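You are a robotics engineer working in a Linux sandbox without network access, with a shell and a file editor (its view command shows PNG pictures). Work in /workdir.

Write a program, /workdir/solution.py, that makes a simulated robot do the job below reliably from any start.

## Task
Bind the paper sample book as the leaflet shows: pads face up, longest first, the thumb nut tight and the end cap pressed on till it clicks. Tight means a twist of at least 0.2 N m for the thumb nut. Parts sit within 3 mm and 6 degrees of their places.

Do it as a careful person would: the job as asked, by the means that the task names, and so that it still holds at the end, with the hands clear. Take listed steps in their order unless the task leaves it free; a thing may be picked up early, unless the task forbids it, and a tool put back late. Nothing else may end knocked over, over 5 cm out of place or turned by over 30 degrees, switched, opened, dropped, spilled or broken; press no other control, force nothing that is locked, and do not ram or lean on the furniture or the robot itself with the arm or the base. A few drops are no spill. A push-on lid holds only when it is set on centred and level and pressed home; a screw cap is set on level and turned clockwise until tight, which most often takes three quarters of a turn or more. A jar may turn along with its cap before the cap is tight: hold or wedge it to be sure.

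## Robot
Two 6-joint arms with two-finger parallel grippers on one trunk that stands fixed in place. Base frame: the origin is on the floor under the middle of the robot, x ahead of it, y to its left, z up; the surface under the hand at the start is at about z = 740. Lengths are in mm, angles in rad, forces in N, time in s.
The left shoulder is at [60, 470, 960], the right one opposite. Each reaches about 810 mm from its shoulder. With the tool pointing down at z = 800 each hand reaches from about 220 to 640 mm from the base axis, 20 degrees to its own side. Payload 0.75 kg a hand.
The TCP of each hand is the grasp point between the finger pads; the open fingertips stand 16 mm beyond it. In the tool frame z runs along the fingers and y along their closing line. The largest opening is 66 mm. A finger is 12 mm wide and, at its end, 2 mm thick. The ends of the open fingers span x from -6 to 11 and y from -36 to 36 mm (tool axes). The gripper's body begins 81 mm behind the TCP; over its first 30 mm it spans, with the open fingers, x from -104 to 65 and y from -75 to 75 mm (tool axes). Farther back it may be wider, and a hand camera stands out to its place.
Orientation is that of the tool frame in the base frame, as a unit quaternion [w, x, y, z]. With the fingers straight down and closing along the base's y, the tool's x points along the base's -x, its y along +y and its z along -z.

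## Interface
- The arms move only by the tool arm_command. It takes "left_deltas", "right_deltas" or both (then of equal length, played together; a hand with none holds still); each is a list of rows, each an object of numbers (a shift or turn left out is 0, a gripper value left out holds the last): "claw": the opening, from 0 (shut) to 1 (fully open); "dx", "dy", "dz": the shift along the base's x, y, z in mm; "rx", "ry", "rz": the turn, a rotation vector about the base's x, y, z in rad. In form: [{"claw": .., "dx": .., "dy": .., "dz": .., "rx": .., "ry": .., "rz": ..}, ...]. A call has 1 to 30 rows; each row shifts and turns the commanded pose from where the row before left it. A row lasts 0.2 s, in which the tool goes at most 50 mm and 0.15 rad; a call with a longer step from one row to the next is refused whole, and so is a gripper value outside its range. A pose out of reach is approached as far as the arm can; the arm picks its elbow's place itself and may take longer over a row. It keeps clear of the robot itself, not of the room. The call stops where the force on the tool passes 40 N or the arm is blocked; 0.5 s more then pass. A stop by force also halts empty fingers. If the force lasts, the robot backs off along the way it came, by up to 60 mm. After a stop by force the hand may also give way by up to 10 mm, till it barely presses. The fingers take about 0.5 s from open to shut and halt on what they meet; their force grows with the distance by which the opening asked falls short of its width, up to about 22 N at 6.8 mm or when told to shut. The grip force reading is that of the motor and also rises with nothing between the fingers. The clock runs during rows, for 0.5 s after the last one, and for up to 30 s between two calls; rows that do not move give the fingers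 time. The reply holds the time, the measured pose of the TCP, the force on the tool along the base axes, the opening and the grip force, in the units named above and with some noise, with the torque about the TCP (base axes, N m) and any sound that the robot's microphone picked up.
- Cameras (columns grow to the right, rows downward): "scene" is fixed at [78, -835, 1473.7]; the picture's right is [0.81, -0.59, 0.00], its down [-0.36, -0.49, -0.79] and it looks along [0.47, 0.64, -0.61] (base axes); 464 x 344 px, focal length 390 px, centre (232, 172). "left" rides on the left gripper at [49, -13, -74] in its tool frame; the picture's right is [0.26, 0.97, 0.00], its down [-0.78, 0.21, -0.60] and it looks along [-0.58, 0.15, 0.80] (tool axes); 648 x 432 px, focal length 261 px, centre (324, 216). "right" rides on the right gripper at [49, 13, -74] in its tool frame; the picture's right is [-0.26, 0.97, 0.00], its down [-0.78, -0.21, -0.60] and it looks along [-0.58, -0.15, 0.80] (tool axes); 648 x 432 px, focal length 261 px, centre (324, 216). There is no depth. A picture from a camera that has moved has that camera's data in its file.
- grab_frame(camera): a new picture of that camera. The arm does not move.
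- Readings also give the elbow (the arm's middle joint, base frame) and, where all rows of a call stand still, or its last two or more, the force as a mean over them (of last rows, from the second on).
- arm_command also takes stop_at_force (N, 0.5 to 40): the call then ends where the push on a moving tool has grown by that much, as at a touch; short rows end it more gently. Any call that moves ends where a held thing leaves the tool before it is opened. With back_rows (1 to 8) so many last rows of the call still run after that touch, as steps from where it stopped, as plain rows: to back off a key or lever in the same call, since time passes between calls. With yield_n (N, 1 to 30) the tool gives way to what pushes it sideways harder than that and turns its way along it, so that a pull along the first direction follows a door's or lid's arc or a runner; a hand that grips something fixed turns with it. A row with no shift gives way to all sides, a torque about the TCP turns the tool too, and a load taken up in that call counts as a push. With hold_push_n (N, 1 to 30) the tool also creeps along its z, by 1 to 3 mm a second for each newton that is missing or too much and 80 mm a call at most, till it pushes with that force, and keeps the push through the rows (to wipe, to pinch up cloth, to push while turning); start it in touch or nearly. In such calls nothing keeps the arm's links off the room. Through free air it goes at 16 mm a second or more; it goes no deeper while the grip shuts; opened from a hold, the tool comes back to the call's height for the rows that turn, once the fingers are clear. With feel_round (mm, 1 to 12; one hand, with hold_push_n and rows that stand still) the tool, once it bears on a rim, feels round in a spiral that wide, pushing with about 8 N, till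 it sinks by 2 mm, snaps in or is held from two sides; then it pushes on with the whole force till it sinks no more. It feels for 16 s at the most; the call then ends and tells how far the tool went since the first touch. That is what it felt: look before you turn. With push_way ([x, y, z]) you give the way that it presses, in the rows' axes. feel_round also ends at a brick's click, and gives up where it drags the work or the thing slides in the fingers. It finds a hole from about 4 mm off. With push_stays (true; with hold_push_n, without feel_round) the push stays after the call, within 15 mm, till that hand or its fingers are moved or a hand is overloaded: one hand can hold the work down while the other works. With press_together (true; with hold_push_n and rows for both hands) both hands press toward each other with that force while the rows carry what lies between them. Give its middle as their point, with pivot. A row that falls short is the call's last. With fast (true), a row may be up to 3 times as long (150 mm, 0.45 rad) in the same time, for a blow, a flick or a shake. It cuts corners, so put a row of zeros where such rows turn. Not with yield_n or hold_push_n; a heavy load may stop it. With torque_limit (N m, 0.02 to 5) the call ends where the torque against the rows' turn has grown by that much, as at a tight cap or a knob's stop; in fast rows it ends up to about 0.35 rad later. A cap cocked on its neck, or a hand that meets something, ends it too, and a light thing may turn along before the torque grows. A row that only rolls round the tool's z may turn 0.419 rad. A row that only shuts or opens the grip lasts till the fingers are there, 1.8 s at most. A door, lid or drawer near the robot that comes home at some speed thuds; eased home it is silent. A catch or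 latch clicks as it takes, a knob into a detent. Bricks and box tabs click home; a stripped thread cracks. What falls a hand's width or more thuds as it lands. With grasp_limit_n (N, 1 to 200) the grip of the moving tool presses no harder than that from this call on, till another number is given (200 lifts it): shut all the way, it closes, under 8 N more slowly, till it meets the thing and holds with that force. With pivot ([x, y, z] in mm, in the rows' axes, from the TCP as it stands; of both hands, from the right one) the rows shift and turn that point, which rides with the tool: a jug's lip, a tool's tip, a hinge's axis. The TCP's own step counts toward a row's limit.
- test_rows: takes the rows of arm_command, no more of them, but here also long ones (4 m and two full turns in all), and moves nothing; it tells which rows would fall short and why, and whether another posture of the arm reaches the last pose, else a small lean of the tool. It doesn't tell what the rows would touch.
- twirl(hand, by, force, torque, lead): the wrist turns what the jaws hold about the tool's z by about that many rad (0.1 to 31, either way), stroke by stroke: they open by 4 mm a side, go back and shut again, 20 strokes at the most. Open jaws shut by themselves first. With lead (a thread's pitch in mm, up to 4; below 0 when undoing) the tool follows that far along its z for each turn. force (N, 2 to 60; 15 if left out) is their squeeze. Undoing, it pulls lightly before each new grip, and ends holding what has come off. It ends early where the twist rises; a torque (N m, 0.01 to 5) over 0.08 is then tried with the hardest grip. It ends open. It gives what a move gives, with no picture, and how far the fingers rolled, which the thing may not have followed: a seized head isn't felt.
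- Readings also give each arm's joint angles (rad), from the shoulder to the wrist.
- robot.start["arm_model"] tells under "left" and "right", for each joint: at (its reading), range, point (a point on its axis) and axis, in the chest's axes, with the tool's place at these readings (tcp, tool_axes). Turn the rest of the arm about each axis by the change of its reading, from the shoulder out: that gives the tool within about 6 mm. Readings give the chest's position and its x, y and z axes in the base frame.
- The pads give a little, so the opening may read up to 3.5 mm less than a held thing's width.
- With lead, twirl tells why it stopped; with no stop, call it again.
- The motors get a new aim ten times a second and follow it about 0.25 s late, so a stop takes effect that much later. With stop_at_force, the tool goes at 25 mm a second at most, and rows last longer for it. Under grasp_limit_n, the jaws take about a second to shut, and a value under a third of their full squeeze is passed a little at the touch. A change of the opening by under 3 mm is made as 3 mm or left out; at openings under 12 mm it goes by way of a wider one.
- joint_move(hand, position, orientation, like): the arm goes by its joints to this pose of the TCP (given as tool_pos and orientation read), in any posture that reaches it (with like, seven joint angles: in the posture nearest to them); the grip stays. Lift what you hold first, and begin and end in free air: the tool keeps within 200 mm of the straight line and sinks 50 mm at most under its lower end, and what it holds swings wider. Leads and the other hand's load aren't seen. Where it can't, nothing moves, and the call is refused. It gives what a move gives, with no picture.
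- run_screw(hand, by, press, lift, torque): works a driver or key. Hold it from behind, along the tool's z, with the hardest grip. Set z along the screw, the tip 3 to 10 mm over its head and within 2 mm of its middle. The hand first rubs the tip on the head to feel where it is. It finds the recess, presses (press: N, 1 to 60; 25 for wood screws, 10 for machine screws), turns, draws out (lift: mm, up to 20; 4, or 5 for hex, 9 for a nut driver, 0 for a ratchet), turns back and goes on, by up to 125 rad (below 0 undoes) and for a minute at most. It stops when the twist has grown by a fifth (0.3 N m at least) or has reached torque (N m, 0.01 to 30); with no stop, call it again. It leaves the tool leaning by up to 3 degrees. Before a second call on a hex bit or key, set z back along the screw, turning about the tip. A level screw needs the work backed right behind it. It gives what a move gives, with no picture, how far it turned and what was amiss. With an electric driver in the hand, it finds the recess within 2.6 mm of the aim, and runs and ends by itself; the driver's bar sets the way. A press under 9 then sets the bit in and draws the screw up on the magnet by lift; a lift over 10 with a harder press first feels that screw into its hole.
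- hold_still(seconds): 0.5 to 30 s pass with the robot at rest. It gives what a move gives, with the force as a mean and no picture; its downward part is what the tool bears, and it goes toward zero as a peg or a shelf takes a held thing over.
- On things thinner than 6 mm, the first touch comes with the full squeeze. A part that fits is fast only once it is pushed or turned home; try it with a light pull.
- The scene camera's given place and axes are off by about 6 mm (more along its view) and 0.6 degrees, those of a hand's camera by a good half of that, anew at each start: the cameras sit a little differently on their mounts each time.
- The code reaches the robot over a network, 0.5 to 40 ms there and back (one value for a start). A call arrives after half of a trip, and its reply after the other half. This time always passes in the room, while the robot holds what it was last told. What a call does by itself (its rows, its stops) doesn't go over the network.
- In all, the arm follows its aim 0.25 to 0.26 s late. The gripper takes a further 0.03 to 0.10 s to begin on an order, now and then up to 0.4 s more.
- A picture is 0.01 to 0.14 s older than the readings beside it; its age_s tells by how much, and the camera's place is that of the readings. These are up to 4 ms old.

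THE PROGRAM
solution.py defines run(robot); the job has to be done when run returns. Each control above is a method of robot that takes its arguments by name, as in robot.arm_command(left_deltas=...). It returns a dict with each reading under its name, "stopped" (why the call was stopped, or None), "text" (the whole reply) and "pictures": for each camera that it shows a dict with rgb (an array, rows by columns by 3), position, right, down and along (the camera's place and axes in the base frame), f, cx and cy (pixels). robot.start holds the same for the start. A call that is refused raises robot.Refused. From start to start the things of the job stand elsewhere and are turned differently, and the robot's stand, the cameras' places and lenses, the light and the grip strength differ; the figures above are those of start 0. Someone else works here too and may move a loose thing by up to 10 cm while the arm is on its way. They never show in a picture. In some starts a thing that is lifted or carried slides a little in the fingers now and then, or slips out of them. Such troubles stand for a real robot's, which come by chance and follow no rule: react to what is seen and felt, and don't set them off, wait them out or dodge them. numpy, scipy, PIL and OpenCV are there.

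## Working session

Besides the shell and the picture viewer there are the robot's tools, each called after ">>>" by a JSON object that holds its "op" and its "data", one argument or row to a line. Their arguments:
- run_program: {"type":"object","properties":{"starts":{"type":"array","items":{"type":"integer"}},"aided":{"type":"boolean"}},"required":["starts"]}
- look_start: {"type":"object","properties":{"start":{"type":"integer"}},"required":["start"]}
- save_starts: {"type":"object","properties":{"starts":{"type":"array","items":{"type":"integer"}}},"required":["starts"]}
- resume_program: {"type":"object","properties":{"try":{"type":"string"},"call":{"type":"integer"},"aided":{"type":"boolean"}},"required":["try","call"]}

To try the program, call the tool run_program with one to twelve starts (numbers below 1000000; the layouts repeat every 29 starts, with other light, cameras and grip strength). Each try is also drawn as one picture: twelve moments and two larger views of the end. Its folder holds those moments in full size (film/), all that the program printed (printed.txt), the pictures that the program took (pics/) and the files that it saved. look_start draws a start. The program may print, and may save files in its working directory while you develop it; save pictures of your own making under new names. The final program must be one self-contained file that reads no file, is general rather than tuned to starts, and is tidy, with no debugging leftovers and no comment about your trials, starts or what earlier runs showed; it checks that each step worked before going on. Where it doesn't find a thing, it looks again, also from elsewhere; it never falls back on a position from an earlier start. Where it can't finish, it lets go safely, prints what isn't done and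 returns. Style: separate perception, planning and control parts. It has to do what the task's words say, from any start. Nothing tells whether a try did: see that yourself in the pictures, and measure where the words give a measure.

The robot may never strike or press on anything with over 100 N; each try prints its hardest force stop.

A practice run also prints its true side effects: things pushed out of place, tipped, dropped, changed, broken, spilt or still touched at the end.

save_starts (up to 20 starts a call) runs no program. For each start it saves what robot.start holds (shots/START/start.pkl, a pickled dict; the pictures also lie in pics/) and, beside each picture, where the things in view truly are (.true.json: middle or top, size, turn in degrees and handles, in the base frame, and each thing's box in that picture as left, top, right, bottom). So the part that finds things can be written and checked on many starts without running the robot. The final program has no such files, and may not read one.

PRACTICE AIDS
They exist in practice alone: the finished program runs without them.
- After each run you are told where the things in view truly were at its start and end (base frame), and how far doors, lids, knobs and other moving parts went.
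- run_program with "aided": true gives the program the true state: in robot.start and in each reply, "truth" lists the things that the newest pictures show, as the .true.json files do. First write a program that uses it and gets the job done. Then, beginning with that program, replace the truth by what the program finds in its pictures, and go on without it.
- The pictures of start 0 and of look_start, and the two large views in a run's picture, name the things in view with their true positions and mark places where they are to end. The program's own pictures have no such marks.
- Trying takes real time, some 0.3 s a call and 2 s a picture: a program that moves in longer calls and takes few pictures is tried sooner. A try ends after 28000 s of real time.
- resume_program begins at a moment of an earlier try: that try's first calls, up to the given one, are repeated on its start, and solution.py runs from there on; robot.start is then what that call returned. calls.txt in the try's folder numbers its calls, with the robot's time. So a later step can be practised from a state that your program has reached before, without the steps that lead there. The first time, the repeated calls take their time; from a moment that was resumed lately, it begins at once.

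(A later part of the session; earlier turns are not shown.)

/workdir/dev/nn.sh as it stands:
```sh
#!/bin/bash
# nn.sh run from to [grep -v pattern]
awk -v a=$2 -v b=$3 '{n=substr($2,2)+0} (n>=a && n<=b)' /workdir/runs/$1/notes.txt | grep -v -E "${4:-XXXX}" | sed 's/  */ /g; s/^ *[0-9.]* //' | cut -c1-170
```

```bash
cd /workdir/dev; ./nn.sh 042_start66 40 82 'turn \[' | grep -E "white|bind|route|put_down|inspect" | cut -c1-200; grep -n "emblem\|Emblem" -A0 ../src/p20_things.py; sed -n '/class Emblem/,/^class Thing/p' ../src/p20_things.py; cat raw.py
```

```text
#47 checkpoint white
#47 > bind white
#48 > approach L white route[left c13.3 x62 lean23 turn180 w48 (332.0,50.0,740.0 y90.0 s0.0)] True
#48 > inspect L white (557.7,69.6,767.2 y-84.3 s22.9)
#51 < observe l white sh0.77 sc1.00 sp0.04 mk1.00 (553.2,129.5,752.1 y-84.4 s0.0)
#51 < inspect pic
#56 < observe l white sh0.81 sc0.97 sp0.03 mk1.00 (553.2,129.3,752.1 y-84.5 s0.0)
#56 < approach route[left c11.3 x60 lean34 turn180 w48 (332.0,50.0,740.0 y90.0 s0.0)]
#56 > pick L white x60 lean34 turn180 w48
#61 T white [556. 50. 756. -85. 0.] -> [555. 51. 786. -85. 0.]
#62 > put_down L (332.0,50.0,740.0 y90.0 s0.0)
#63 T white [555. 51. 786. -85. 0.] -> [553. 51. 870. -85. 1.]
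#65 T white [553. 51. 870. -85. 1.] -> [408. 68. 833. 178. 24.]
#66 T white [408. 68. 833. 178. 24.] -> [328. 115. 876. 90. 1.]
#67 T white [328. 115. 876. 90. 1.] -> [332. 109. 795. 90. 2.]
#68 T white [332. 109. 795. 90. 2.] -> [328. 113. 779. 90. 0.]
#70 T white [328. 113. 779. 90. 0.] -> [329. 112. 753. 90. 0.]
#71 T white [329. 112. 753. 90. 0.] -> [328. 115. 746. 89. 0.]
#72 T white [328. 115. 746. 89. 0.] -> [328. 115. 743. 89. 0.]
#74 > approach R white route[right c2.4 x3 lean-11 turn-0 w48 ] True
#74 > inspect R white (332.4,52.3,759.6 y-89.9 s11.3)
#77 < observe r white sh0.99 sc0.87 sp0.67 mk1.00 (330.7,51.5,749.9 y89.9 s2.2)
#77 < inspect pic
#82 < observe r white sh0.47 sc1.00 sp0.39 mk1.00 (330.8,54.1,747.1 y90.1 s0.0)
#82 < approach route[right c14.9 x-7 lean-34 turn-0 w48 (335.8,-444.4,850.5 y-30.0 s45.8)]
#82 > pick R white x-7 lean-34 turn-0 w48
98:class Emblem:
--
111:    emblem: Emblem = None
--
116:        return self.emblem is not None and self.emblem.on_top
--
174:    lettering = Emblem(rows, contrast, True) if contrast else None
175:    return Thing(name, [Solid(colour, -14.0, end, 0.0, thick, width)], (0.0, POST_PITCH), emblem=lettering)
--
193:BOSS = Emblem(np.array([[(radius + step) * arc for step in (-1.5, 0.0, 1.5)]
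--
196:                          Solid(TURNED_BRASS, -7.25, 7.25, 0.0, 4.5)], (0.0,), bore=3.0, emblem=BOSS)
class Emblem:
    """What marks one face of a part: a bend in brightness across three rows of points, at one of several places."""
    rows: np.ndarray  # place, row, point, coordinate
    least: float
    on_top: bool


@dataclass(eq=False)
class Thing:
"""raw.py run:i,j,k ... -> sheet of raw pictures"""
import sys,pickle,cv2,numpy as np
ims=[]
for a in sys.argv[1:]:
    run,ids=a.split(':');L=pickle.load(open(f'/workdir/runs/{run}/log.pkl','rb'))
    for i in map(int,ids.split(',')):
        while L[i][0]!='grab_frame': i+=1
        im=L[i][2]['pictures'][L[i][1]['camera']]['rgb'][:,:,::-1].copy();cv2.putText(im,f'{run[-7:]} {i} {L[i][1]["camera"]}',(5,420),0,.6,(0,255,255),1);ims.append(im)
c=3 if len(ims)>4 else 2
while len(ims)%c: ims.append(ims[0]*0)
cv2.imwrite('/workdir/v/m.png',np.vstack([np.hstack(ims[i:i+c]) for i in range(0,len(ims),c)]))
```

```bash
cd /workdir/dev; ./nn.sh 042_start67 780 862 'turn \[' | cut -c1-200
```

```text
#781 < move R (307.8,-142.8,771.8 y135.3 s0.0) [-0.06 1.47 0.41 0.01 -0.12 0.18] [2.00 3.70 5.70]
#782 < move R (307.8,-142.8,764.8 y135.3 s0.0) [ 0.06 0.63 -0.03 -0.01 -0.13 0.14] [2.30 3.80 4.00]
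#783 < move R (307.8,-142.8,757.8 y135.3 s0.0) [-0.05 0.14 -0.78 0.2 0.22 -0.26] [2.20 4.40 4.90]
#784 < set_opening R 0.00 14.10
#785 T end [ 310. -140. 748. -121. 0.] -> [ 310. -138. 787. -121. 1.]
#785 < move R (307.7,-142.9,791.8 y135.0 s0.3) [ 0.29 1.6 3.81 0.7 -0.28 0.05] [-2.20 -1.20 -9.00]
#786 grip True [-0.07 -0.08 0.01 -0. -0.02 -0. ] tip [-0.6 2.62 1.3 ]
#786 < pick True
#786 > aim R
#787 T end [ 310. -138. 787. -121. 1.] -> [ 310. -137. 925. -121. 1.]
#788 T end [ 310. -137. 925. -121. 1.] -> [455. -82. 944. -28. 2.]
#789 T end [455. -82. 944. -28. 2.] -> [456. -82. 919. -28. 2.]
#790 T end [456. -82. 919. -28. 2.] -> [454. -84. 894. -28. 0.]
#790 < move R (453.5,-87.5,906.7 y-132.1 s0.0) [-1.08 -1.13 -3.33 -0.16 0.48 -0.04] [3.30 2.80 5.50]
#791 grip True [-0.08 0.1 -0.11 -0.02 -0.02 -0. ] tip [-0.52 2.52 1.41]
#792 T end [454. -84. 894. -28. 0.] -> [453. -84. 918. -28. 1.]
#793 T end [453. -84. 918. -28. 1.] -> [465. -73. 910. -28. 3.]
#794 T end [465. -73. 910. -28. 3.] -> [462. -76. 881. -28. 0.]
#794 < move R (461.7,-80.5,892.8 y-132.2 s0.0) [-0.84 0.09 -2.14 -0.02 0.38 0.11] [-16.70 -17.50 -2.70]
#795 grip True [ 0. -0.02 -0.03 -0.01 -0. 0. ] tip [-0.52 2.54 1.44]
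#796 T end [462. -76. 881. -28. 0.] -> [ 295. -495. 997. -76. 2.]
#796 > inspect L stand
#799 < move L (386.2,-48.4,961.3 y150.0 s17.2) [ 1.01 -2.81 2.71 -0.88 -0.48 -0.13] [-1.10 2.20 3.20]
#800 > sweep [stand] 0.00
#803 < observe l stand sh0.40 sc0.85 sp0.17 mk0.56 (342.1,-26.3,754.0 y-32.5 s0.0)
#805 T end [ 293. -495. 996. -76. 2.] -> [332. -16. 920. -13. 2.]
#806 T end [332. -16. 920. -13. 2.] -> [332. -15. 897. -13. 0.]
#806 < move R (330.2,-18.7,906.9 y-117.3 s0.0) [ 0.37 0.56 -0.75 0.1 0.01 0.05] [-5.20 -11.00 0.60]
#807 grip True [-0.03 0.1 -0.06 -0.01 -0.01 0. ] tip [-0.49 2.43 1.51]
#808 T end [332. -15. 897. -13. 0.] -> [355. -30. 898. -16. 0.]
#810 grip True [-0. 0.01 -0. -0. -0. 0. ] tip [-0.48 2.42 1.51]
#810 < observe r stand sh0.67 sc0.73 sp0.11 mk0.55 (341.9,-31.0,753.9 y-33.5 s0.1)
#810 < aim True
#811 T end [355. -30. 898. -16. 0.] -> [344. -28. 867. -15. 1.]
#811 < move R (342.4,-29.7,879.0 y-118.7 s0.9) [-0.04 -1.52 -2.34 0.02 0.48 -0.24] [3.30 4.40 5.00]
#812 < line_up [ 0.36 0.9 106.07 1.08 -1.59 170.2 ]
#813 T end [344. -28. 868. -14. 1.] -> [343. -29. 857. -14. 0.]
#814 grip True [ 0.01 0.01 0.01 0. -0. -0. ] tip [-0.49 2.41 1.5 ]
#814 < observe r stand sh0.60 sc0.81 sp0.11 mk0.61 (342.6,-30.5,753.9 y-33.9 s0.1)
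#814 < reached 95.50 True [ -0.32 -1.87 95.5 1.08 0.21 170.61]
#814 > press_on R
#815 T end [343. -29. 857. -14. 0.] -> [342. -30. 851. -14. 1.]
#816 T end [342. -30. 851. -14. 1.] -> [344. -27. 805. -14. 0.]
#816 < press 10.00 (342.5,-29.4,814.7 y-118.5 s0.9) [2.10 4.00 5.80] 
#817 T end [344. -27. 805. -14. 0.] -> [345. -23. 776. -14. 0.]
#817 < press 16.00 (344.0,-25.4,784.2 y-118.6 s0.6) [-0.90 -0.50 19.50] 
#818 T end [345. -23. 776. -14. 0.] -> [347. -20. 775. -14. 1.]
#818 < press 23.00 (345.5,-22.9,784.0 y-118.6 s1.3) [-10.30 -13.00 27.30] 
#819 ! arm_command stopped in row 4 (right hand): the force on the tool passed its limit at 40 N (the readings are from after the stop); the commanded pose is now the mea
#819 < press 30.00 (346.0,-22.1,784.5 y-118.6 s1.5) [-2.40 -2.90 2.80] 
#819 < press_on False
#819 > set_aside R
#821 T end [347. -19. 776. -14. 1.] -> [348. -18. 881. -14. 1.]
#821 < move R (346.0,-22.1,890.0 y-118.6 s1.5) [ 1.51 1.14 0.53 -0.07 -0.19 -0.03] [-2.50 -3.60 -8.00]
#821 > put_down R (308.0,-168.0,740.0 y30.0 s0.0)
#822 T end [348. -18. 881. -14. 1.] -> [349. -17. 922. -14. 1.]
#823 T end [349. -17. 922. -14. 1.] -> [ 310. -162. 928. -121. 2.]
#824 T end [ 310. -162. 928. -121. 2.] -> [ 316. -156. 804. -121. 3.]
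#825 T end [ 316. -156. 804. -121. 3.] -> [ 311. -162. 785. -121. 2.]
#825 < move R (308.2,-168.0,792.0 y134.7 s0.4) [ 0.85 1.69 1.05 0.31 -0.36 0.11] [2.20 3.90 4.90]
#826 grip True [-0.07 0.85 1.11 0.11 0.11 -0. ] tip [-0.42 1.57 0.39]
#827 T end [ 311. -162. 785. -121. 2.] -> [ 311. -163. 760. -121. 2.]
#827 < move R (308.7,-168.7,765.9 y134.7 s0.2) [ 0.46 1.11 1.69 0.04 -0.07 0.02] [1.70 5.10 4.50]
#828 T end [ 311. -163. 760. -121. 2.] -> [ 311. -164. 748. -121. 2.]
#828 < move R (308.7,-168.7,756.2 y134.7 s0.2) [-0.04 0.3 0.09 0.13 -0.15 -0. ] [1.10 2.40 6.00]
#830 < move R (308.4,-168.9,800.6 y134.7 s0.2) [ 1.85 2.19 4.4 0.61 -0.5 0.03] [-2.40 -2.20 -9.30]
#830 > approach R end route[right c0.3 x0 lean0 turn-60 w15 ] True
#830 > inspect R end (308.0,-167.7,758.2 y150.0 s0.2)
#834 < move R (320.3,-189.0,812.3 y120.0 s17.2) [-0.72 -0.44 -0.04 0.02 -0.04 -0.05] [2.40 2.00 5.10]
#835 < observe r end sh1.00 sc0.97 sp0.03 mk0.85 (308.4,-168.0,740.0 y30.4 s0.0)
#835 < inspect pic
#838 < move R (308.4,-168.0,802.8 y150.4 s0.0) [-1.01 -0.71 0.83 -0.34 0.17 0.12] [0.30 -1.90 2.70]
#839 < observe r end sh1.00 sc1.00 sp0.02 mk0.95 (308.2,-168.1,740.0 y30.4 s0.0)
#839 < approach route[right c-1.7 x0 lean0 turn-60 w15 ]
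#839 > pick R end x0 lean0 turn-60 w15
#841 < move R (308.2,-168.1,771.8 y150.4 s0.0) [-0.11 0.56 1.02 -0.15 -0.05 0.06] [3.60 3.30 4.60]
#842 < move R (308.2,-168.1,764.8 y150.4 s0.0) [-0.11 0.56 -0.09 0.08 -0.23 0.06] [0.50 4.10 5.00]
#843 < move R (308.2,-168.1,757.8 y150.4 s0.0) [ 1.64 1.06 0.04 0.42 -0. 0.22] [-5.80 -5.90 4.40]
#844 < set_opening R 0.00 14.10
#845 T end [ 312. -163. 748. -121. 0.] -> [ 314. -161. 788. -121. 1.]
#845 < move R (310.0,-166.8,792.5 y150.1 s0.5) [ 1.68 1.85 5.14 0.54 -0.47 -0. ] [-1.60 -2.70 -9.40]
#846 grip True [-0.05 -0.24 0.11 0.02 -0.02 -0. ] tip [-0.78 1.66 1.92]
#846 < pick True
#846 > aim R
#847 T end [ 314. -161. 788. -121. 1.] -> [ 314. -159. 925. -121. 2.]
#848 T end [ 314. -159. 925. -121. 2.] -> [341. -13. 942. -29. 3.]
#849 T end [341. -13. 942. -29. 3.] -> [342. -11. 906. -29. 3.]
#850 T end [342. -11. 906. -29. 3.] -> [341. -15. 880. -29. 0.]
#850 < move R (340.0,-16.0,893.3 y-118.0 s0.0) [-0.24 -1.04 -2.71 -0.17 0.18 0.17] [3.30 4.40 6.20]
#851 grip True [-0.09 0.07 -0.09 -0.01 -0.02 -0. ] tip [-0.69 1.6 2.01]
#851 < observe r stand sh0.70 sc0.84 sp0.59 mk0.53 (342.9,-30.6,753.9 y-33.9 s0.1)
#851 < aim True
#852 T end [341. -15. 880. -29. 0.] -> [347. -27. 869. -30. 1.]
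#852 < move R (343.6,-28.6,879.4 y-118.9 s0.9) [ 1.81 -0.73 0.14 0.28 0.25 0.12] [12.40 22.10 -0.60]
#854 T end [346. -28. 869. -30. 1.] -> [344. -26. 869. -30. 1.]
#854 < line_up [ -0.37 1.25 107.37 1.3 -1.38 155.29]
#855 T end [344. -26. 869. -30. 1.] -> [343. -28. 854. -30. 1.]
#856 grip True [-0.01 0.01 -0.02 -0. -0.01 -0. ] tip [-0.68 1.59 2.03]
#856 < observe r stand sh0.60 sc0.73 sp0.13 mk0.59 (342.9,-30.5,753.9 y-33.9 s0.1)
#856 < reached 95.50 True [ -0.57 -1.3 93.02 0.92 0.64 155.26]
#856 > press_on R
#857 T end [343. -28. 854. -30. 1.] -> [343. -27. 851. -30. 1.]
#858 T end [343. -27. 851. -30. 1.] -> [344. -26. 802. -30. 1.]
#858 < press 10.00 (343.3,-28.3,812.0 y-119.0 s1.3) [3.20 4.80 4.60] 
#859 T end [344. -26. 802. -30. 1.] -> [346. -23. 776. -31. 0.]
#859 < press 16.00 (344.8,-24.8,785.6 y-119.1 s1.0) [2.70 3.30 18.60] 
#860 T end [346. -23. 776. -31. 0.] -> [347. -20. 775. -31. 1.]
#860 < press 23.00 (346.6,-22.0,784.7 y-119.1 s1.6) [-3.40 -5.40 27.90] 
#861 ! arm_command stopped in row 7 (right hand): the force on the tool passed its limit at 40 N (the readings are from after the stop); the commanded pose is now the mea
#861 T end [347. -20. 775. -31. 1.] -> [348. -18. 776. -33. 1.]
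#861 < press 30.00 (347.2,-20.4,784.6 y-119.2 s2.0) [-3.20 -3.70 3.40] 
#861 < press_on False
#861 > set_aside R
```

```bash
cd /workdir/dev; python3 raw.py 042_start66:76,81 042_start67:791,795,798,802,810; ./nn.sh 042_start67 690 781 'turn \[|roll|move|T thumb' | cut -c1-170 | tail -40; sed -n 1,218p ../src/p20_things.py
```

```text
#722 T red [439. -89. 814. 146. 1.] -> [442. -88. 813. 147. 0.]
#722 T cover [444. -92. 820. 146. 1.] -> [447. -91. 819. 148. 0.]
#722 T clamp [450. -96. 825. -34. 1.] -> [453. -94. 825. -32. 0.]
#723 T cream [438. -85. 806. 148. 0.] -> [437. -87. 806. 147. 0.]
#723 T clamp [453. -94. 825. -32. 0.] -> [452. -96. 825. -33. 0.]
#727 < on_stand thumb [-2.17 14.8 74.82 -0.02 0. 0. ] -1
#729 < on_stand thumb [-2.67 14.89 74.8 -0.01 0. 0. ] -1
#731 < set_opening R 0.00 22.90
#732 T cover [446. -92. 819. 147. 0.] -> [446. -94. 819. 146. 0.]
#737 < on_stand thumb [-2.42 16.5 74.35 -0.01 0.02 0. ] -1
#739 < set_opening R 0.00 22.90
#740 ! arm_command stopped in row 3 (right hand): the torque grew by the amount asked; the commanded pose is now the measured one
#746 < tighten True
#748 checkpoint end
#748 > bind end
#749 > approach L end route[left c12.2 x0 lean-34 turn-90 w15 (308.0,-144.0,740.0 y30.0 s0.0)] True
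#749 > inspect L end (588.3,22.6,759.4 y140.3 s34.4)
#752 < observe l end sh1.00 sc1.00 sp0.02 mk0.94 (594.3,17.6,740.0 y48.5 s0.0)
#752 < inspect pic
#752 < approach route[left c10.2 x0 lean-34 turn-90 w15 (308.0,-144.0,740.0 y30.0 s0.0)]
#752 > pick L end x0 lean-34 turn-90 w15
#758 < set_opening L 0.00 13.70
#759 T end [ 594. 22. 749. -102. 0.] -> [ 589. 26. 765. -102. 2.]
#760 grip True [ 0.03 -0.14 0.28 0.01 0. -0. ] tip [-0.02 2.6 3.67]
#760 < pick True
#760 > put_down L (308.0,-144.0,740.0 y30.0 s0.0)
#761 T end [ 589. 26. 765. -102. 2.] -> [ 584. 30. 907. -102. 2.]
#762 T end [ 584. 30. 907. -102. 2.] -> [ 310. -140. 908. -121. 1.]
#763 T end [ 310. -140. 908. -121. 1.] -> [ 312. -144. 803. -121. 2.]
#764 T end [ 312. -144. 803. -121. 2.] -> [ 311. -140. 785. -121. 1.]
#765 grip True [-0.02 -0.06 0.06 0. -0. -0. ] tip [0. 2.66 3.61]
#766 T end [ 311. -140. 785. -121. 0.] -> [ 311. -139. 760. -121. 0.]
#767 T end [ 311. -139. 760. -121. 0.] -> [ 310. -139. 749. -121. 0.]
#771 > approach R end route[right c0.8 x0 lean0 turn-75 w15 ] True
#771 > inspect R end (308.1,-143.5,757.9 y135.0 s0.2)
#775 < observe r end sh1.00 sc0.93 sp0.02 mk0.75 (307.9,-142.8,740.0 y30.3 s0.0)
#775 < inspect pic
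#779 < observe r end sh1.00 sc1.00 sp0.02 mk0.94 (307.8,-142.8,740.0 y30.3 s0.0)
#779 < approach route[right c-1.2 x0 lean0 turn-75 w15 ]
#779 > pick R end x0 lean0 turn-75 w15


# =============================================================================
# The things of the job, as the leaflet shows them.  A part's frame lies on its
# underside at its first hole, with x toward its far end.  The stand's frame
# lies on its base at the tall post, so a bound part is just raised from there.
# =============================================================================

TABLE = 740.0
REST = TABLE + 12.0
POST_PITCH = 28.0
BASE = 14.0
TALL_POST = 100.0
SHORT_POST = 73.0
WORK_AREA = np.array([[212.0, -760.0], [810.0, 540.0]])


@dataclass(frozen=True)
class Colour:
    """Log ratios red/green and green/blue and a range of brightness, all relative to the table's."""
    red: float
    yellow: float
    spread: float
    darkest: float = 0.15
    lightest: float = 4.0
    also: tuple = ()  # other looks of the same stuff

    def likeness(self, rgb, tint=0.0):
        """How like this colour the pixels are, 0 to 1; a tint from coloured things nearby may be allowed for."""
        red, green, blue = np.moveaxis(rgb + 0.024, -1, 0)
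        light = (red + green + blue) / 3
        spread = self.spread + tint * (1.0 + 1.0 / light)
        off = np.hypot(np.log(red / green) - self.red, np.log(green / blue) - self.yellow) / spread
        like = 1.0 / (1.0 + off ** 4 + (self.darkest / light) ** 8 + (light / self.lightest) ** 8)
        return np.max([like] + [look.likeness(rgb) for look in self.also], axis=0)


BLACK = Colour(0.0, 0.0, 0.25, 0.0, 0.5)
CHARCOAL = Colour(0.0, 0.0, 0.25, 0.07, 0.5)
BRASS = Colour(0.26, 1.05, 0.28, 0.1, also=(Colour(0.1, 0.6, 0.45, 1.05), Colour(0.19, 0.52, 0.11, 0.2)))  # glinting, dull
TURNED_BRASS = Colour(0.27, 1.4, 0.3, 0.08, also=(BRASS, Colour(0.2, 0.6, 0.16, 0.1), Colour(0.0, 0.5, 0.25, 0.7)))
STEEL = Colour(0.0, 0.0, 0.2, 0.1)
WOOD = Colour(0.24, 0.3, 0.12, 0.12)
BARE = Colour(0.0, 0.0, 0.06, 0.42)


class Solid:
    """An upright prism on the x axis: a box, or a rod where no width is given."""

    def __init__(self, colour, back, front, bottom, top, width=None, bevel=0.0, knurl=0.0, trust=1.0):
        self.colour, self.round, self.bevel, self.knurl = colour, width is None, bevel, knurl
        half = (front - back if self.round else width) / 2
        self.low, self.high = np.array([back, -half, bottom]), np.array([front, half, top])
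        self.middle = (self.low + self.high) / 2
        if self.round:
            self.normals = circle(int(np.clip(4 * half, 16, 53)))
            self.rim = self.middle * [1, 1, 0] + half * self.normals
            self.weights = np.full(len(self.rim), trust)
        else:
            corners = np.array([[back, -half, 0], [front, -half, 0], [front, half, 0], [back, half, 0]])
            sides = [np.linspace(a, b, int(length(b - a) / 3) + 4)[1:-1] for a, b in zip(corners, np.roll(corners, -1, 0))]
            self.rim = np.vstack(sides)
            counts = np.array([len(side) for side in sides])
            self.normals = np.repeat([[0.0, -1, 0], [1, 0, 0], [0, 1, 0], [-1, 0, 0]], counts, axis=0)
            self.weights = trust * np.repeat(np.minimum(1.0, 18.0 / counts), counts)  # a side's samples share errors

    def skin(self):
        """Points that stand for it as an obstacle: its top, and the axis of a tall one."""
        axis = np.linspace(self.middle * [1, 1, 0], self.middle * [1, 1, 0] + self.high[2] * UP, 12)
        if self.round:
            return np.vstack([self.rim[::2] + self.high[2] * UP, axis])
        xs, ys = (np.linspace(a, b, int((b - a) / 9) + 2) for a, b in zip(self.low[:2], self.high[:2]))
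        return np.array(list(product(xs, ys, [self.high[2]])))

    def hull(self):
        top = self.rim + self.high[2] * UP
        return np.vstack([self.rim + self.low[2] * UP, top - self.bevel * UP, top - self.bevel * self.normals])

    def outside(self, points):
        """How far points lie outside this solid's box."""
        return np.maximum(self.low - points, points - self.high).max(axis=-1)

    def hides(self, eye, points):
        """Which points lie behind or in this solid's box, seen from the eye."""
        way = points - eye
        way = np.where(np.abs(way) < 1e-6, 1e-6, way)
        a, b = (self.low - eye) / way, (self.high - eye) / way
        enter, leave = np.minimum(a, b).max(axis=1), np.maximum(a, b).min(axis=1)
        return (enter < leave) & (enter < 1.0 - 1.0 / length(way)) & (leave > 0.0)


def circle(count):
    angles = np.arange(count) * 2 * np.pi / count
    return np.c_[np.cos(angles), np.sin(angles), np.zeros(count)]


@dataclass
class Emblem:
    """What marks one face of a part: a bend in brightness across three rows of points, at one of several places."""
    rows: np.ndarray  # place, row, point, coordinate
    least: float
    on_top: bool


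@dataclass(eq=False)
class Thing:
    name: str
    solids: list
    holes: tuple = ()
    bore: float = 3.45
    emblem: Emblem = None
    blind: bool = False  # its hole is open only at the underside

    @property
    def labelled(self):
        return self.emblem is not None and self.emblem.on_top

    @property
    def body(self):
        return self.solids[0]

    @property
    def is_stand(self):
        return self.name == STAND.name

    @property
    def size(self):
        return self.body.high - self.body.low

    def twin(self, T, like):
        """Of the poses in which a round or symmetric thing looks as at T, the one nearest to another."""
        turn = heading(inverse(T) @ like)
        if not self.body.round:
            turn = np.pi * np.round(turn / np.pi)
        return T @ shift(self.body.middle[0]) @ spin(2, turn) @ shift(-self.body.middle[0])

    def turned_over(self, T):
        return T @ shift(z=self.size[2]) @ spin(0, np.pi)

    def hull(self):
        return np.vstack([solid.hull() for solid in self.solids])

    def face(self, eye):
        """Points on the plain part of the face that it shows to an eye."""
        body = self.body
        z = np.clip(eye[2], body.low[2] + 1.0, body.high[2] - 1.0)
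        if body.round:
            return 0.6 * body.rim + z * UP
        xs = np.arange(body.low[0] + 4.0, body.high[0] - (14.0 if self.labelled else 3.0), 6.0)
        return np.array([[x, y * body.high[1], z] for x in xs for y in (-0.85, -0.5, 0.5, 0.85)])

    def mouths(self, eye):
        """The middles of the holes that an eye looks into."""
        steep = unit(eye - self.body.middle)[2]
        shown = steep < -0.3 or steep > 0.3 and not self.blind
        return [np.array([x, 0.0, self.body.high[2] * (steep > 0.0)]) for x in self.holes if shown]

    def stances(self):
        """Turns about its middle into the ways in which it may lie after a fall, the right way first."""
        if self.body.round:
            tilts = (np.pi / 2, 2.43) if self.body.bevel else (np.pi / 2,)
            turns = [np.eye(4), spin(0, np.pi)] + [spin(2, k * np.pi / 6) @ spin(1, tilt) for tilt in tilts for k in range(12)]
        else:
            turns = [np.eye(4)] + [spin(axis, angle) for axis in (0, 1) for angle in (0.35, -0.35, 0.8, -0.8)]
        turns = [shift(*self.body.middle) @ turn @ shift(*-self.body.middle) for turn in turns]
        return [shift(z=-carry(turn, self.hull())[:, 2].min()) @ turn for turn in turns]


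def slab(name, colour, long, width=48.0, thick=7.0, contrast=0.07):
    """A part with two holes; one with a contrast has lettering across the far end of its upper face."""
    end = long - 14.0
    rows = np.array([[[(end - x0 - x, y0 + y, 0.0) for y in range(0, 20, 2)] for x in (0.0, 5.0, 10.0)]
                     for x0 in (3.5, 5.5) for y0 in (-16, -2)])
    lettering = Emblem(rows, contrast, True) if contrast else None
    return Thing(name, [Solid(colour, -14.0, end, 0.0, thick, width)], (0.0, POST_PITCH), emblem=lettering)


STAND = Thing("stand", [Solid(BLACK, -24.9, 165.4, -BASE, 0.0, 69.7, bevel=0.5),
                        Solid(STEEL, -3.0, 3.0, 0.0, TALL_POST, bevel=0.1),
                        Solid(STEEL, POST_PITCH - 3.0, POST_PITCH + 3.0, 0.0, SHORT_POST, bevel=0.1)])
PLATE = slab("clamp plate", BRASS, 56.0, 26.0, 6.0, contrast=None)
SLABS = [slab("white pad", Colour(-0.018, -0.064, 0.037, 0.5), 168.0),
         slab("pink pad", Colour(0.28, -0.18, 0.13), 157.0),
         slab("yellow pad", Colour(0.01, 0.64, 0.17), 146.0),
         slab("blue pad", Colour(-0.24, -0.28, 0.15), 135.0),
         slab("green pad", Colour(-0.32, 0.32, 0.14), 124.0),
         slab("orange pad", Colour(0.40, 0.64, 0.17), 113.0),
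         slab("purple pad", Colour(0.21, -0.44, 0.14), 102.0),
         slab("cream pad", Colour(0.05, 0.155, 0.07, 0.5), 91.0),
         slab("red pad", Colour(0.89, 0.04, 0.25, 0.1), 80.0),
         slab("cover board", BLACK, 70.0, thick=5.0, contrast=0.2),
         PLATE]
BOSS = Emblem(np.array([[(radius + step) * arc for step in (-1.5, 0.0, 1.5)]
                        for radius in (6.5, 7.5, 8.5, 9.5) for arc in np.split(circle(36), 12)]), 0.17, False)
NUT = Thing("thumb nut", [Solid(TURNED_BRASS, -13.25, 13.25, 4.5, 14.0, knurl=0.4),
                          Solid(TURNED_BRASS, -7.25, 7.25, 0.0, 4.5)], (0.0,), bore=3.0, emblem=BOSS)
CAP = Thing("end cap", [Solid(CHARCOAL, -7.5, 7.5, 0.0, 16.0, bevel=3.0)], (0.0,), bore=3.0, blind=True)
POST = Thing("post", [Solid(STEEL, -3.0, 3.0, 0.0, 26.0)])  # the piece by which the stand is dragged
PARTS = SLABS + [NUT, CAP]
THINGS = [STAND] + PARTS
SEATS = dict(zip(SLABS + [NUT], np.cumsum([0.0] + [part.size[2] for part in SLABS])))
SEATS[CAP] = TALL_POST - 9.0
THREAD_START = SEATS[NUT] + 6.0  # the nut slides down the post this far
LOAD = len(STAND.solids)  # which of a loaded stand's solids is the uppermost part


def in_place(part, T):
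    """Whether a pad, the cover or the plate at a pose in the stand's frame lies on its seat."""
    seat = shift(z=SEATS[part])
    miss = difference(part.twin(T, seat) if part is PLATE else T, seat)
    return length(miss[:2]) < 2.5 and abs(miss[2]) < 3.0 and length(miss[3:]) < 0.08


def loaded_stand(top):
    """The stand as it looks with a part uppermost; that part has some play on the posts."""
    (back, _, _), (front, half, thick) = top.body.low, top.body.high
    solid = Solid(top.body.colour, back, front, SEATS[top], SEATS[top] + thick, 2 * half, trust=0.15)
    return Thing(STAND.name, STAND.solids + [solid])
```

View /workdir/v/m.png

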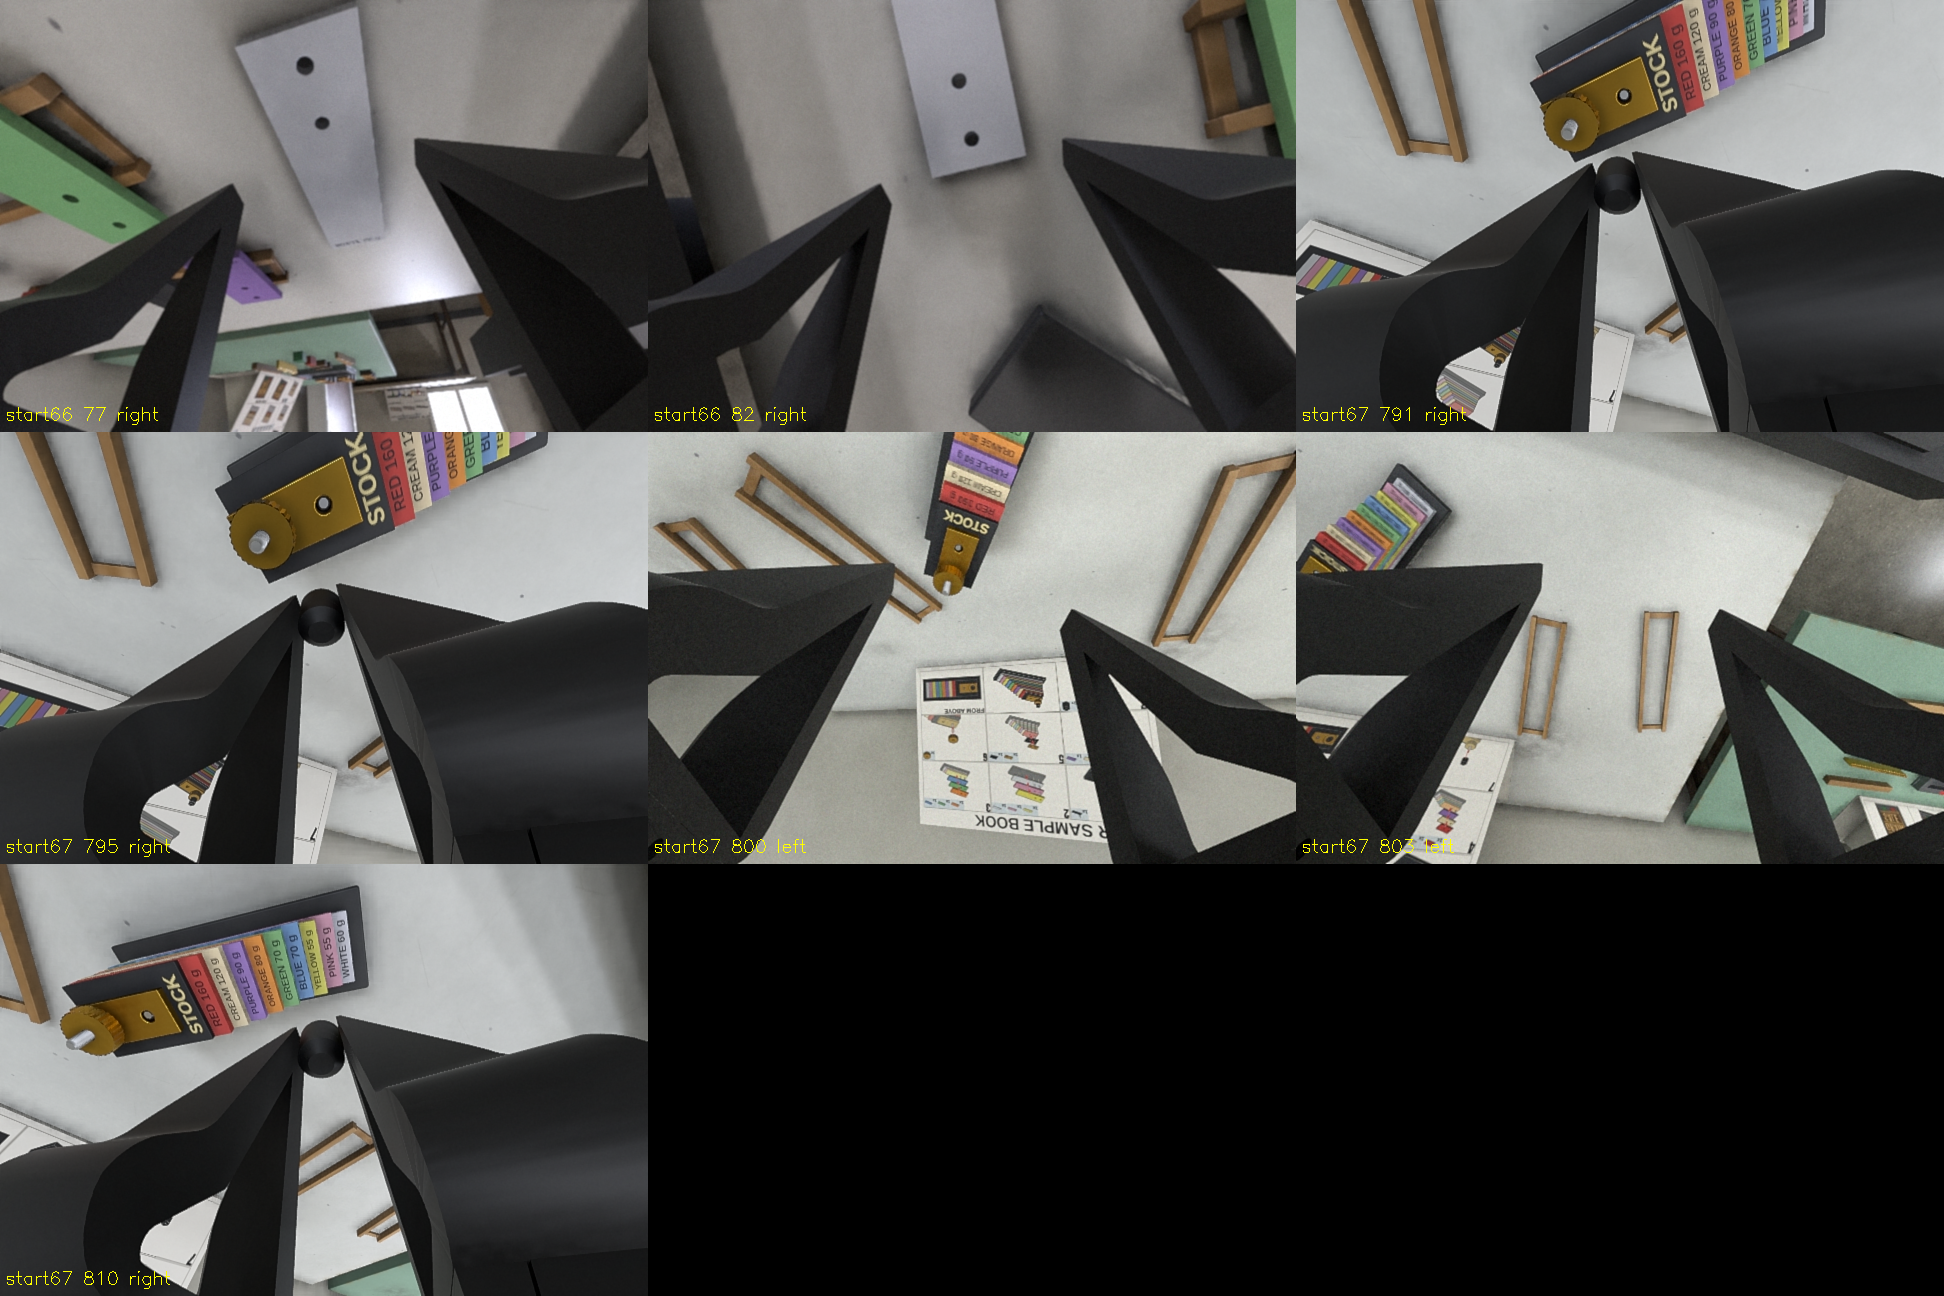

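```bash
cd /workdir/dev; ./nn.sh 042_start67 640 748 'turn \[|roll|move|T (white|pink|yellow|blue|green|orange|purple|cream|red|cover|clamp)|set_opening' | cut -c1-150; cat replay.py; cat ../src/p40_world.py | sed -n 1,118p
```

```text
#640 T thumb [468. -90. 862. 177. 0.] -> [469. -89. 868. 177. 1.]
#641 T thumb [469. -89. 868. 177. 1.] -> [469. -89. 866. 177. 1.]
#641 < line_up [ -1.01 -1.42 106.09 -0.76 0.82 44.29]
#642 T thumb [469. -89. 866. 177. 1.] -> [467. -90. 855. 177. 0.]
#643 grip True [ 0.03 0.04 -0.01 -0.01 0.01 0. ] tip [1.93 1.02 4.58]
#643 < observe r stand sh0.25 sc1.00 sp0.04 mk1.00 (466.2,-93.7,753.9 y152.3 s0.0)
#643 < reached 95.50 True [ 0.48 0.77 94.59 -0.02 0.17 44.31]
#644 T thumb [467. -90. 855. 177. 0.] -> [467. -90. 844. 177. 0.]
#645 T thumb [467. -90. 844. 177. 0.] -> [467. -89. 841. 177. 0.]
#645 > tighten R
#648 < observe r stand sh0.47 sc0.89 sp0.04 mk0.73 (466.0,-93.8,753.9 y152.3 s0.0)
#648 < on_stand thumb [ 0.61 -0.01 79.84 -0.01 0.02 0. ] 1
#651 T stand [405. -57. 797. 152. 0.] -> [404. -59. 797. 151. 1.]
#651 T thumb [467. -90. 841. 176. 0.] -> [466. -93. 840. -63. 1.]
#652 T thumb [466. -93. 840. -63. 1.] -> [466. -93. 840. -95. 1.]
#656 < on_stand thumb [ 0.28 3.47 79.93 -0.01 0.01 -0. ] -1
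#658 < on_stand thumb [ 0.09 5.39 79.58 -0.02 0.01 0. ] 1
#660 < on_stand thumb [ 0.35 5.38 79.21 -0.01 0.01 0. ] -1
#664 T stand [404. -60. 797. 151. 0.] -> [403. -62. 797. 149. 0.]
#664 T thumb [465. -94. 840. -95. 0.] -> [464. -98. 839. 26. 0.]
#665 T thumb [464. -98. 839. 26. 0.] -> [464. -97. 839. -6. 0.]
#669 < on_stand thumb [-0.23 9.03 79.06 -0.02 0.01 0. ] 1
#671 < on_stand thumb [-0.09 9.31 78.74 -0.01 0.01 0. ] 1
#673 < on_stand thumb [-0.03 9.26 78.36 -0.01 0.02 0. ] -1
#677 T thumb [464. -98. 839. -6. 0.] -> [463. -99. 839. 116. 0.]
#678 T thumb [463. -99. 839. 116. 0.] -> [463. -99. 839. 84. 0.]
#682 < on_stand thumb [-0.02 10.53 77.9 -0.01 0.02 0. ] 1
#684 < on_stand thumb [-0.1 10.47 77.86 -0.01 0.01 0. ] -1
#686 < on_stand thumb [ 0.05 10.51 77.73 -0.01 0.01 0. ] 1
#689 T thumb [463. -99. 838. 84. 0.] -> [ 462. -101. 838. -155. 0.]
#690 T thumb [ 462. -101. 838. -155. 0.] -> [ 462. -101. 838. 173. 0.]
#694 < on_stand thumb [-0.13 12.74 77.19 -0.01 0.02 0. ] 1
#696 < on_stand thumb [-0.12 12.56 77.12 -0. 0.01 0. ] -1
#699 T thumb [ 462. -101. 838. 173. 0.] -> [ 462. -101. 837. -64. 0.]
#700 T thumb [ 462. -101. 837. -64. 0.] -> [ 462. -101. 837. -96. 0.]
#704 < on_stand thumb [-0.36 12.78 76.4 -0.01 0.01 0. ] 1
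#706 < on_stand thumb [-0.17 12.68 76.24 -0.01 0.02 0. ] -1
#708 < on_stand thumb [-0.19 12.76 76.02 -0. 0.01 0. ] 1
#712 T stand [403. -64. 797. 148. 0.] -> [402. -66. 797. 146. 0.]
#712 T thumb [ 462. -101. 837. -97. 0.] -> [ 460. -105. 837. 24. 0.]
#713 T thumb [ 460. -105. 837. 24. 0.] -> [ 461. -104. 837. -7. 1.]
#714 T thumb [ 461. -104. 837. -7. 1.] -> [ 460. -106. 836. -7. 0.]
#717 < on_stand thumb None None
#719 < on_stand thumb None None
#721 T thumb [ 460. -106. 836. -7. 0.] -> [ 461. -104. 837. -10. 1.]
#722 T stand [403. -65. 798. 146. 1.] -> [405. -65. 797. 148. 0.]
#722 T thumb [ 461. -104. 837. -10. 1.] -> [ 464. -102. 835. 107. 0.]
#723 T thumb [ 464. -102. 835. 107. 0.] -> [ 463. -104. 835. 75. 0.]
#727 < on_stand thumb [-2.17 14.8 74.82 -0.02 0. 0. ] -1
#729 < on_stand thumb [-2.67 14.89 74.8 -0.01 0. 0. ] -1
#731 T thumb [ 463. -104. 835. 75. 0.] -> [ 463. -104. 835. 72. 0.]
#732 T thumb [ 463. -104. 835. 72. 0.] -> [ 462. -105. 835. -167. 0.]
#733 T thumb [ 462. -105. 835. -167. 0.] -> [ 462. -105. 835. 161. 0.]
#737 < on_stand thumb [-2.42 16.5 74.35 -0.01 0.02 0. ] -1
#740 ! arm_command stopped in row 3 (right hand): the torque grew by the amount asked; the commanded pose is now the measured one
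#740 T thumb [ 462. -105. 835. 161. 0.] -> [ 462. -105. 835. 151. 0.]
#746 < tighten True
#748 checkpoint end
#748 > bind end
"""replay a logged run through the current sources; hooks may be added by the importer"""
from lib import *
import lib,os
class Done(BaseException): pass
class Fake:
    class Refused(Exception): pass
    def __init__(s,run,stop=10**9):
        s.L=pickle.load(open(f'/workdir/runs/{run}/log.pkl','rb'));s.i=0;s.start=s.L[0][2];s.stop=stop
    def __getattr__(s,name):
        def call(**kw):
            s.i+=1
            if s.i>=len(s.L) or s.i>s.stop: raise Done
            n,k,r,_=s.L[s.i]
            if n!=name: print('diverged at',s.i,name,n);raise Done
            if isinstance(r,str): raise s.Refused(r)
            return r
        return call
def replay(run,stop=10**9,onpic=None,cp=None):
    import re
    R=Fake(run,stop)
    if cp:
        R.i=int(re.search(r'#(\d+) +checkpoint '+cp,open(f'/workdir/runs/{run}/notes.txt').read()).group(1));B=load_cp(f'{run}/cp_{cp}.pkl',R)
        B.work=lambda:[B.bind(p) for p in PARTS if p not in B.eyes.bound]
    else: B=Binder(R)
    lib.note=lib.checkpoint=lambda *a:None
    if onpic:
        f=B.eyes.picture
        def g(arm,*a,**k):
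            p=f(arm,*a,**k);onpic(R.i,B,arm,p);return p
        B.eyes.picture=g
    try: B.work()
    except (Done,Stuck): pass
    return B
import io,zlib
def load_cp(path,R=None):
    class U(pickle.Unpickler):
        def persistent_load(s,i): return R if i=='R' else None if i=='P' else getattr(lib,i[1:]) if i[0]=='C' else {t.name:t for t in THINGS+[POST]}[i[1:]]
        def find_class(s,m,n): return getattr(lib,n) if n in('World','Arm','Eyes','Chain','Floor','Route','Grasp') else super().find_class(m,n)
    B=Binder.__new__(Binder);vars(B).update(U(io.BytesIO(zlib.decompress(open('/workdir/runs/'+path,'rb').read()))).load());B.planner=Planner(B.world,B.eyes);return B
def at(B,run,i,_c={}):
    """picture i of a run, seen with the state B"""
    if run not in _c: _c[run]=pickle.load(open(f'/workdir/runs/{run}/log.pkl','rb'))
    L=_c[run];hand=L[i][1]['camera'];arm=B.arms[hand]
    j=max(k for k in range(i) if isinstance(L[k][2],dict) and hand+'_tool_pos' in L[k][2]);arm.read(L[j][2])
    class R:
        def grab_frame(s,**k): return L[i][2]
    arm.swaying=False;B.eyes.robot=R();return arm,B.eyes.picture(arm)


class World:
    """Where the things are and how the arms truly stand: one Kalman filter, fed with sightings.

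    Each arm has the errors of Chain.corrected; the last six change as the arm moves about.
    """

    ARM_SPREAD = np.array([0.02, 0.03, 0.03, 0.05, 0.03, 0.07] + [4.0] * 3 + [0.012, 0.012, 0.0] + [2.0] * 2
                          + [0.4] * 3 + [0.002] * 3 + [0.45] * 3 + [0.003] * 3)
    UNKNOWN = np.array([60.0] * 3 + [0.6] * 3)
    MODEL_ERROR = np.array([0.1] * 3 + [0.0015] * 3)
    BLUR = 0.003  # rad by which a thing may look too big or too small, and so too near or too far

    def __init__(self, chains):
        self.nominal = chains
        self.errors = {hand: np.zeros(26) for hand in chains}
        self.mounts = {}
        self.postures = {}
        self.poses = {}
        self.fallen = set()  # parts that may lie any way up
        self.floors = {**dict.fromkeys(PARTS, TABLE), **dict.fromkeys(SLABS[:-1], REST), STAND: TABLE + BASE}  # the likeliest
        self.slots = {hand: np.arange(26) + 26 * k for k, hand in enumerate(chains)}
        self.slots.update({thing: np.arange(6) + 26 * len(chains) + 6 * k for k, thing in enumerate(THINGS)})
        self.P = np.diag(np.r_[np.tile(self.ARM_SPREAD, len(chains)), np.tile(self.UNKNOWN, len(THINGS))] ** 2)

    def chain(self, hand):
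        return self.nominal[hand].corrected(self.errors[hand])

    def camera(self, hand):
        return self.chain(hand).tool(self.postures[hand]) @ self.mounts[hand]

    def moved(self, hand, q):
        """The arm looks from a new posture: what was learned about the last spot fades."""
        keep = np.exp(-length(q - self.postures.get(hand, q)) / 0.8 - 0.03)
        self.postures[hand] = q
        local = self.slots[hand][20:]
        self.errors[hand][20:] *= keep
        self.P[local] *= keep
        self.P[:, local] *= keep
        self.P[local, local] += (1.0 - keep ** 2) * self.ARM_SPREAD[20:] ** 2

    def put(self, thing, T, spread):
        """Starts anew with a thing at about this pose."""
        slot = self.slots[thing]
        self.poses[thing] = T
        self.P[slot], self.P[:, slot] = 0.0, 0.0
        self.P[slot, slot] = np.square(spread)

    def loosen(self, thing, spread):
        slot = self.slots[thing]
        self.P[slot, slot] += np.square(spread)

    def forget(self, thing):
        self.poses.pop(thing, None)

    def dependence(self, hand, thing, T):
        """How the pose in which a thing appears to the camera depends on the filter's state."""
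        q = self.postures[hand]
        held = inverse(self.chain(hand).tool(q)) @ T
        H = np.zeros((6, len(self.P)))
        H[:, self.slots[thing]] = np.eye(6)
        for column, step in zip(self.slots[hand], np.eye(26) * 1e-4):
            H[:, column] = -1e4 * difference(self.nominal[hand].corrected(self.errors[hand] + step).tool(q) @ held, T)
        return H

    def spread(self, hand, thing):
        H = self.dependence(hand, thing, self.poses[thing])
        return np.sqrt(np.diag(H @ self.P @ H.T))

    def correct(self, H, surprise, R, gate=np.inf):
        """A Kalman step, unless the surprise is beyond the gate."""
        S = H @ self.P @ H.T + R
        if surprise @ np.linalg.solve(S, surprise) > gate:
            return False
        gain = np.linalg.solve(S, H @ self.P).T
        step = gain @ surprise
        self.P -= gain @ H @ self.P
        self.P = (self.P + self.P.T) / 2
        for hand in self.errors:
            self.errors[hand] += step[self.slots[hand]]
        for thing in self.poses:
            self.poses[thing] = nudged(self.poses[thing], step[self.slots[thing]])
        return True

    def observe(self, hand, thing, sighting):
        """Takes in a sighting; where it contradicts what was known, the thing has moved."""
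        noise = np.linalg.inv(sighting.information + np.diag(self.UNKNOWN ** -2.0))
        R = noise + np.diag(self.MODEL_ERROR ** 2)
        H = self.dependence(hand, thing, sighting.pose)
        seen = sighting.pose
        ray = carry(seen, thing.body.middle) - self.camera(hand)[:3, 3]
        R[:3, :3] += np.outer(ray, ray) * (ray @ ray) * self.BLUR ** 2 / thing.size[:2].prod()
        if thing in self.poses and (thing.body.round or thing is PLATE):
            self.poses[thing] = thing.twin(self.poses[thing], seen)
        if thing not in self.poses or not self.correct(
                H, difference(seen, self.poses[thing]) + noise @ sighting.pull, R, 45.0):
            own = self.slots[hand]  # or else the arm is not quite as thought
            self.P[own, own] += (thing in self.poses) * (np.repeat([0.1, 0.0, 2.0], [14, 6, 6]) * self.ARM_SPREAD) ** 2
            self.put(thing, seen, self.UNKNOWN)
            self.correct(H, noise @ sighting.pull, R)
        for known in self.poses:
            self.settle(known)

    def settle(self, thing):
        """A thing that may well lie level on the table or on a rest does so, and the stand always."""
        slot, rows = self.slots[thing], np.eye(len(self.P))
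        gate = np.inf if thing is STAND else 14.0
        axis = self.poses[thing][:3, 2]
        rest = unit(axis * [1, 1, 0]) if thing.body.round and abs(axis[2]) < 0.7 else np.sign(axis[2]) * UP
        if self.P[slot[3], slot[3]] > 0.002 ** 2:
            if not self.correct(rows[slot[3:5]], np.cross(axis, rest)[:2], np.eye(2) * 0.001 ** 2, gate):
                return
        floor, unsure = self.floors[thing], thing is PLATE or thing in self.fallen
        for z, doubt in ((floor, 2.5 if unsure else np.inf), (TABLE + REST - floor, 1.0)):
            if 0.2 ** 2 < self.P[slot[2], slot[2]] < doubt ** 2:
                foot = carry(self.poses[thing], thing.hull())[:, 2].min() if rest[2] < 1.0 else self.poses[thing][2, 3]
                self.correct(rows[slot[2:3]], np.array([z - foot]), np.eye(1) * 0.15 ** 2, gate)
```

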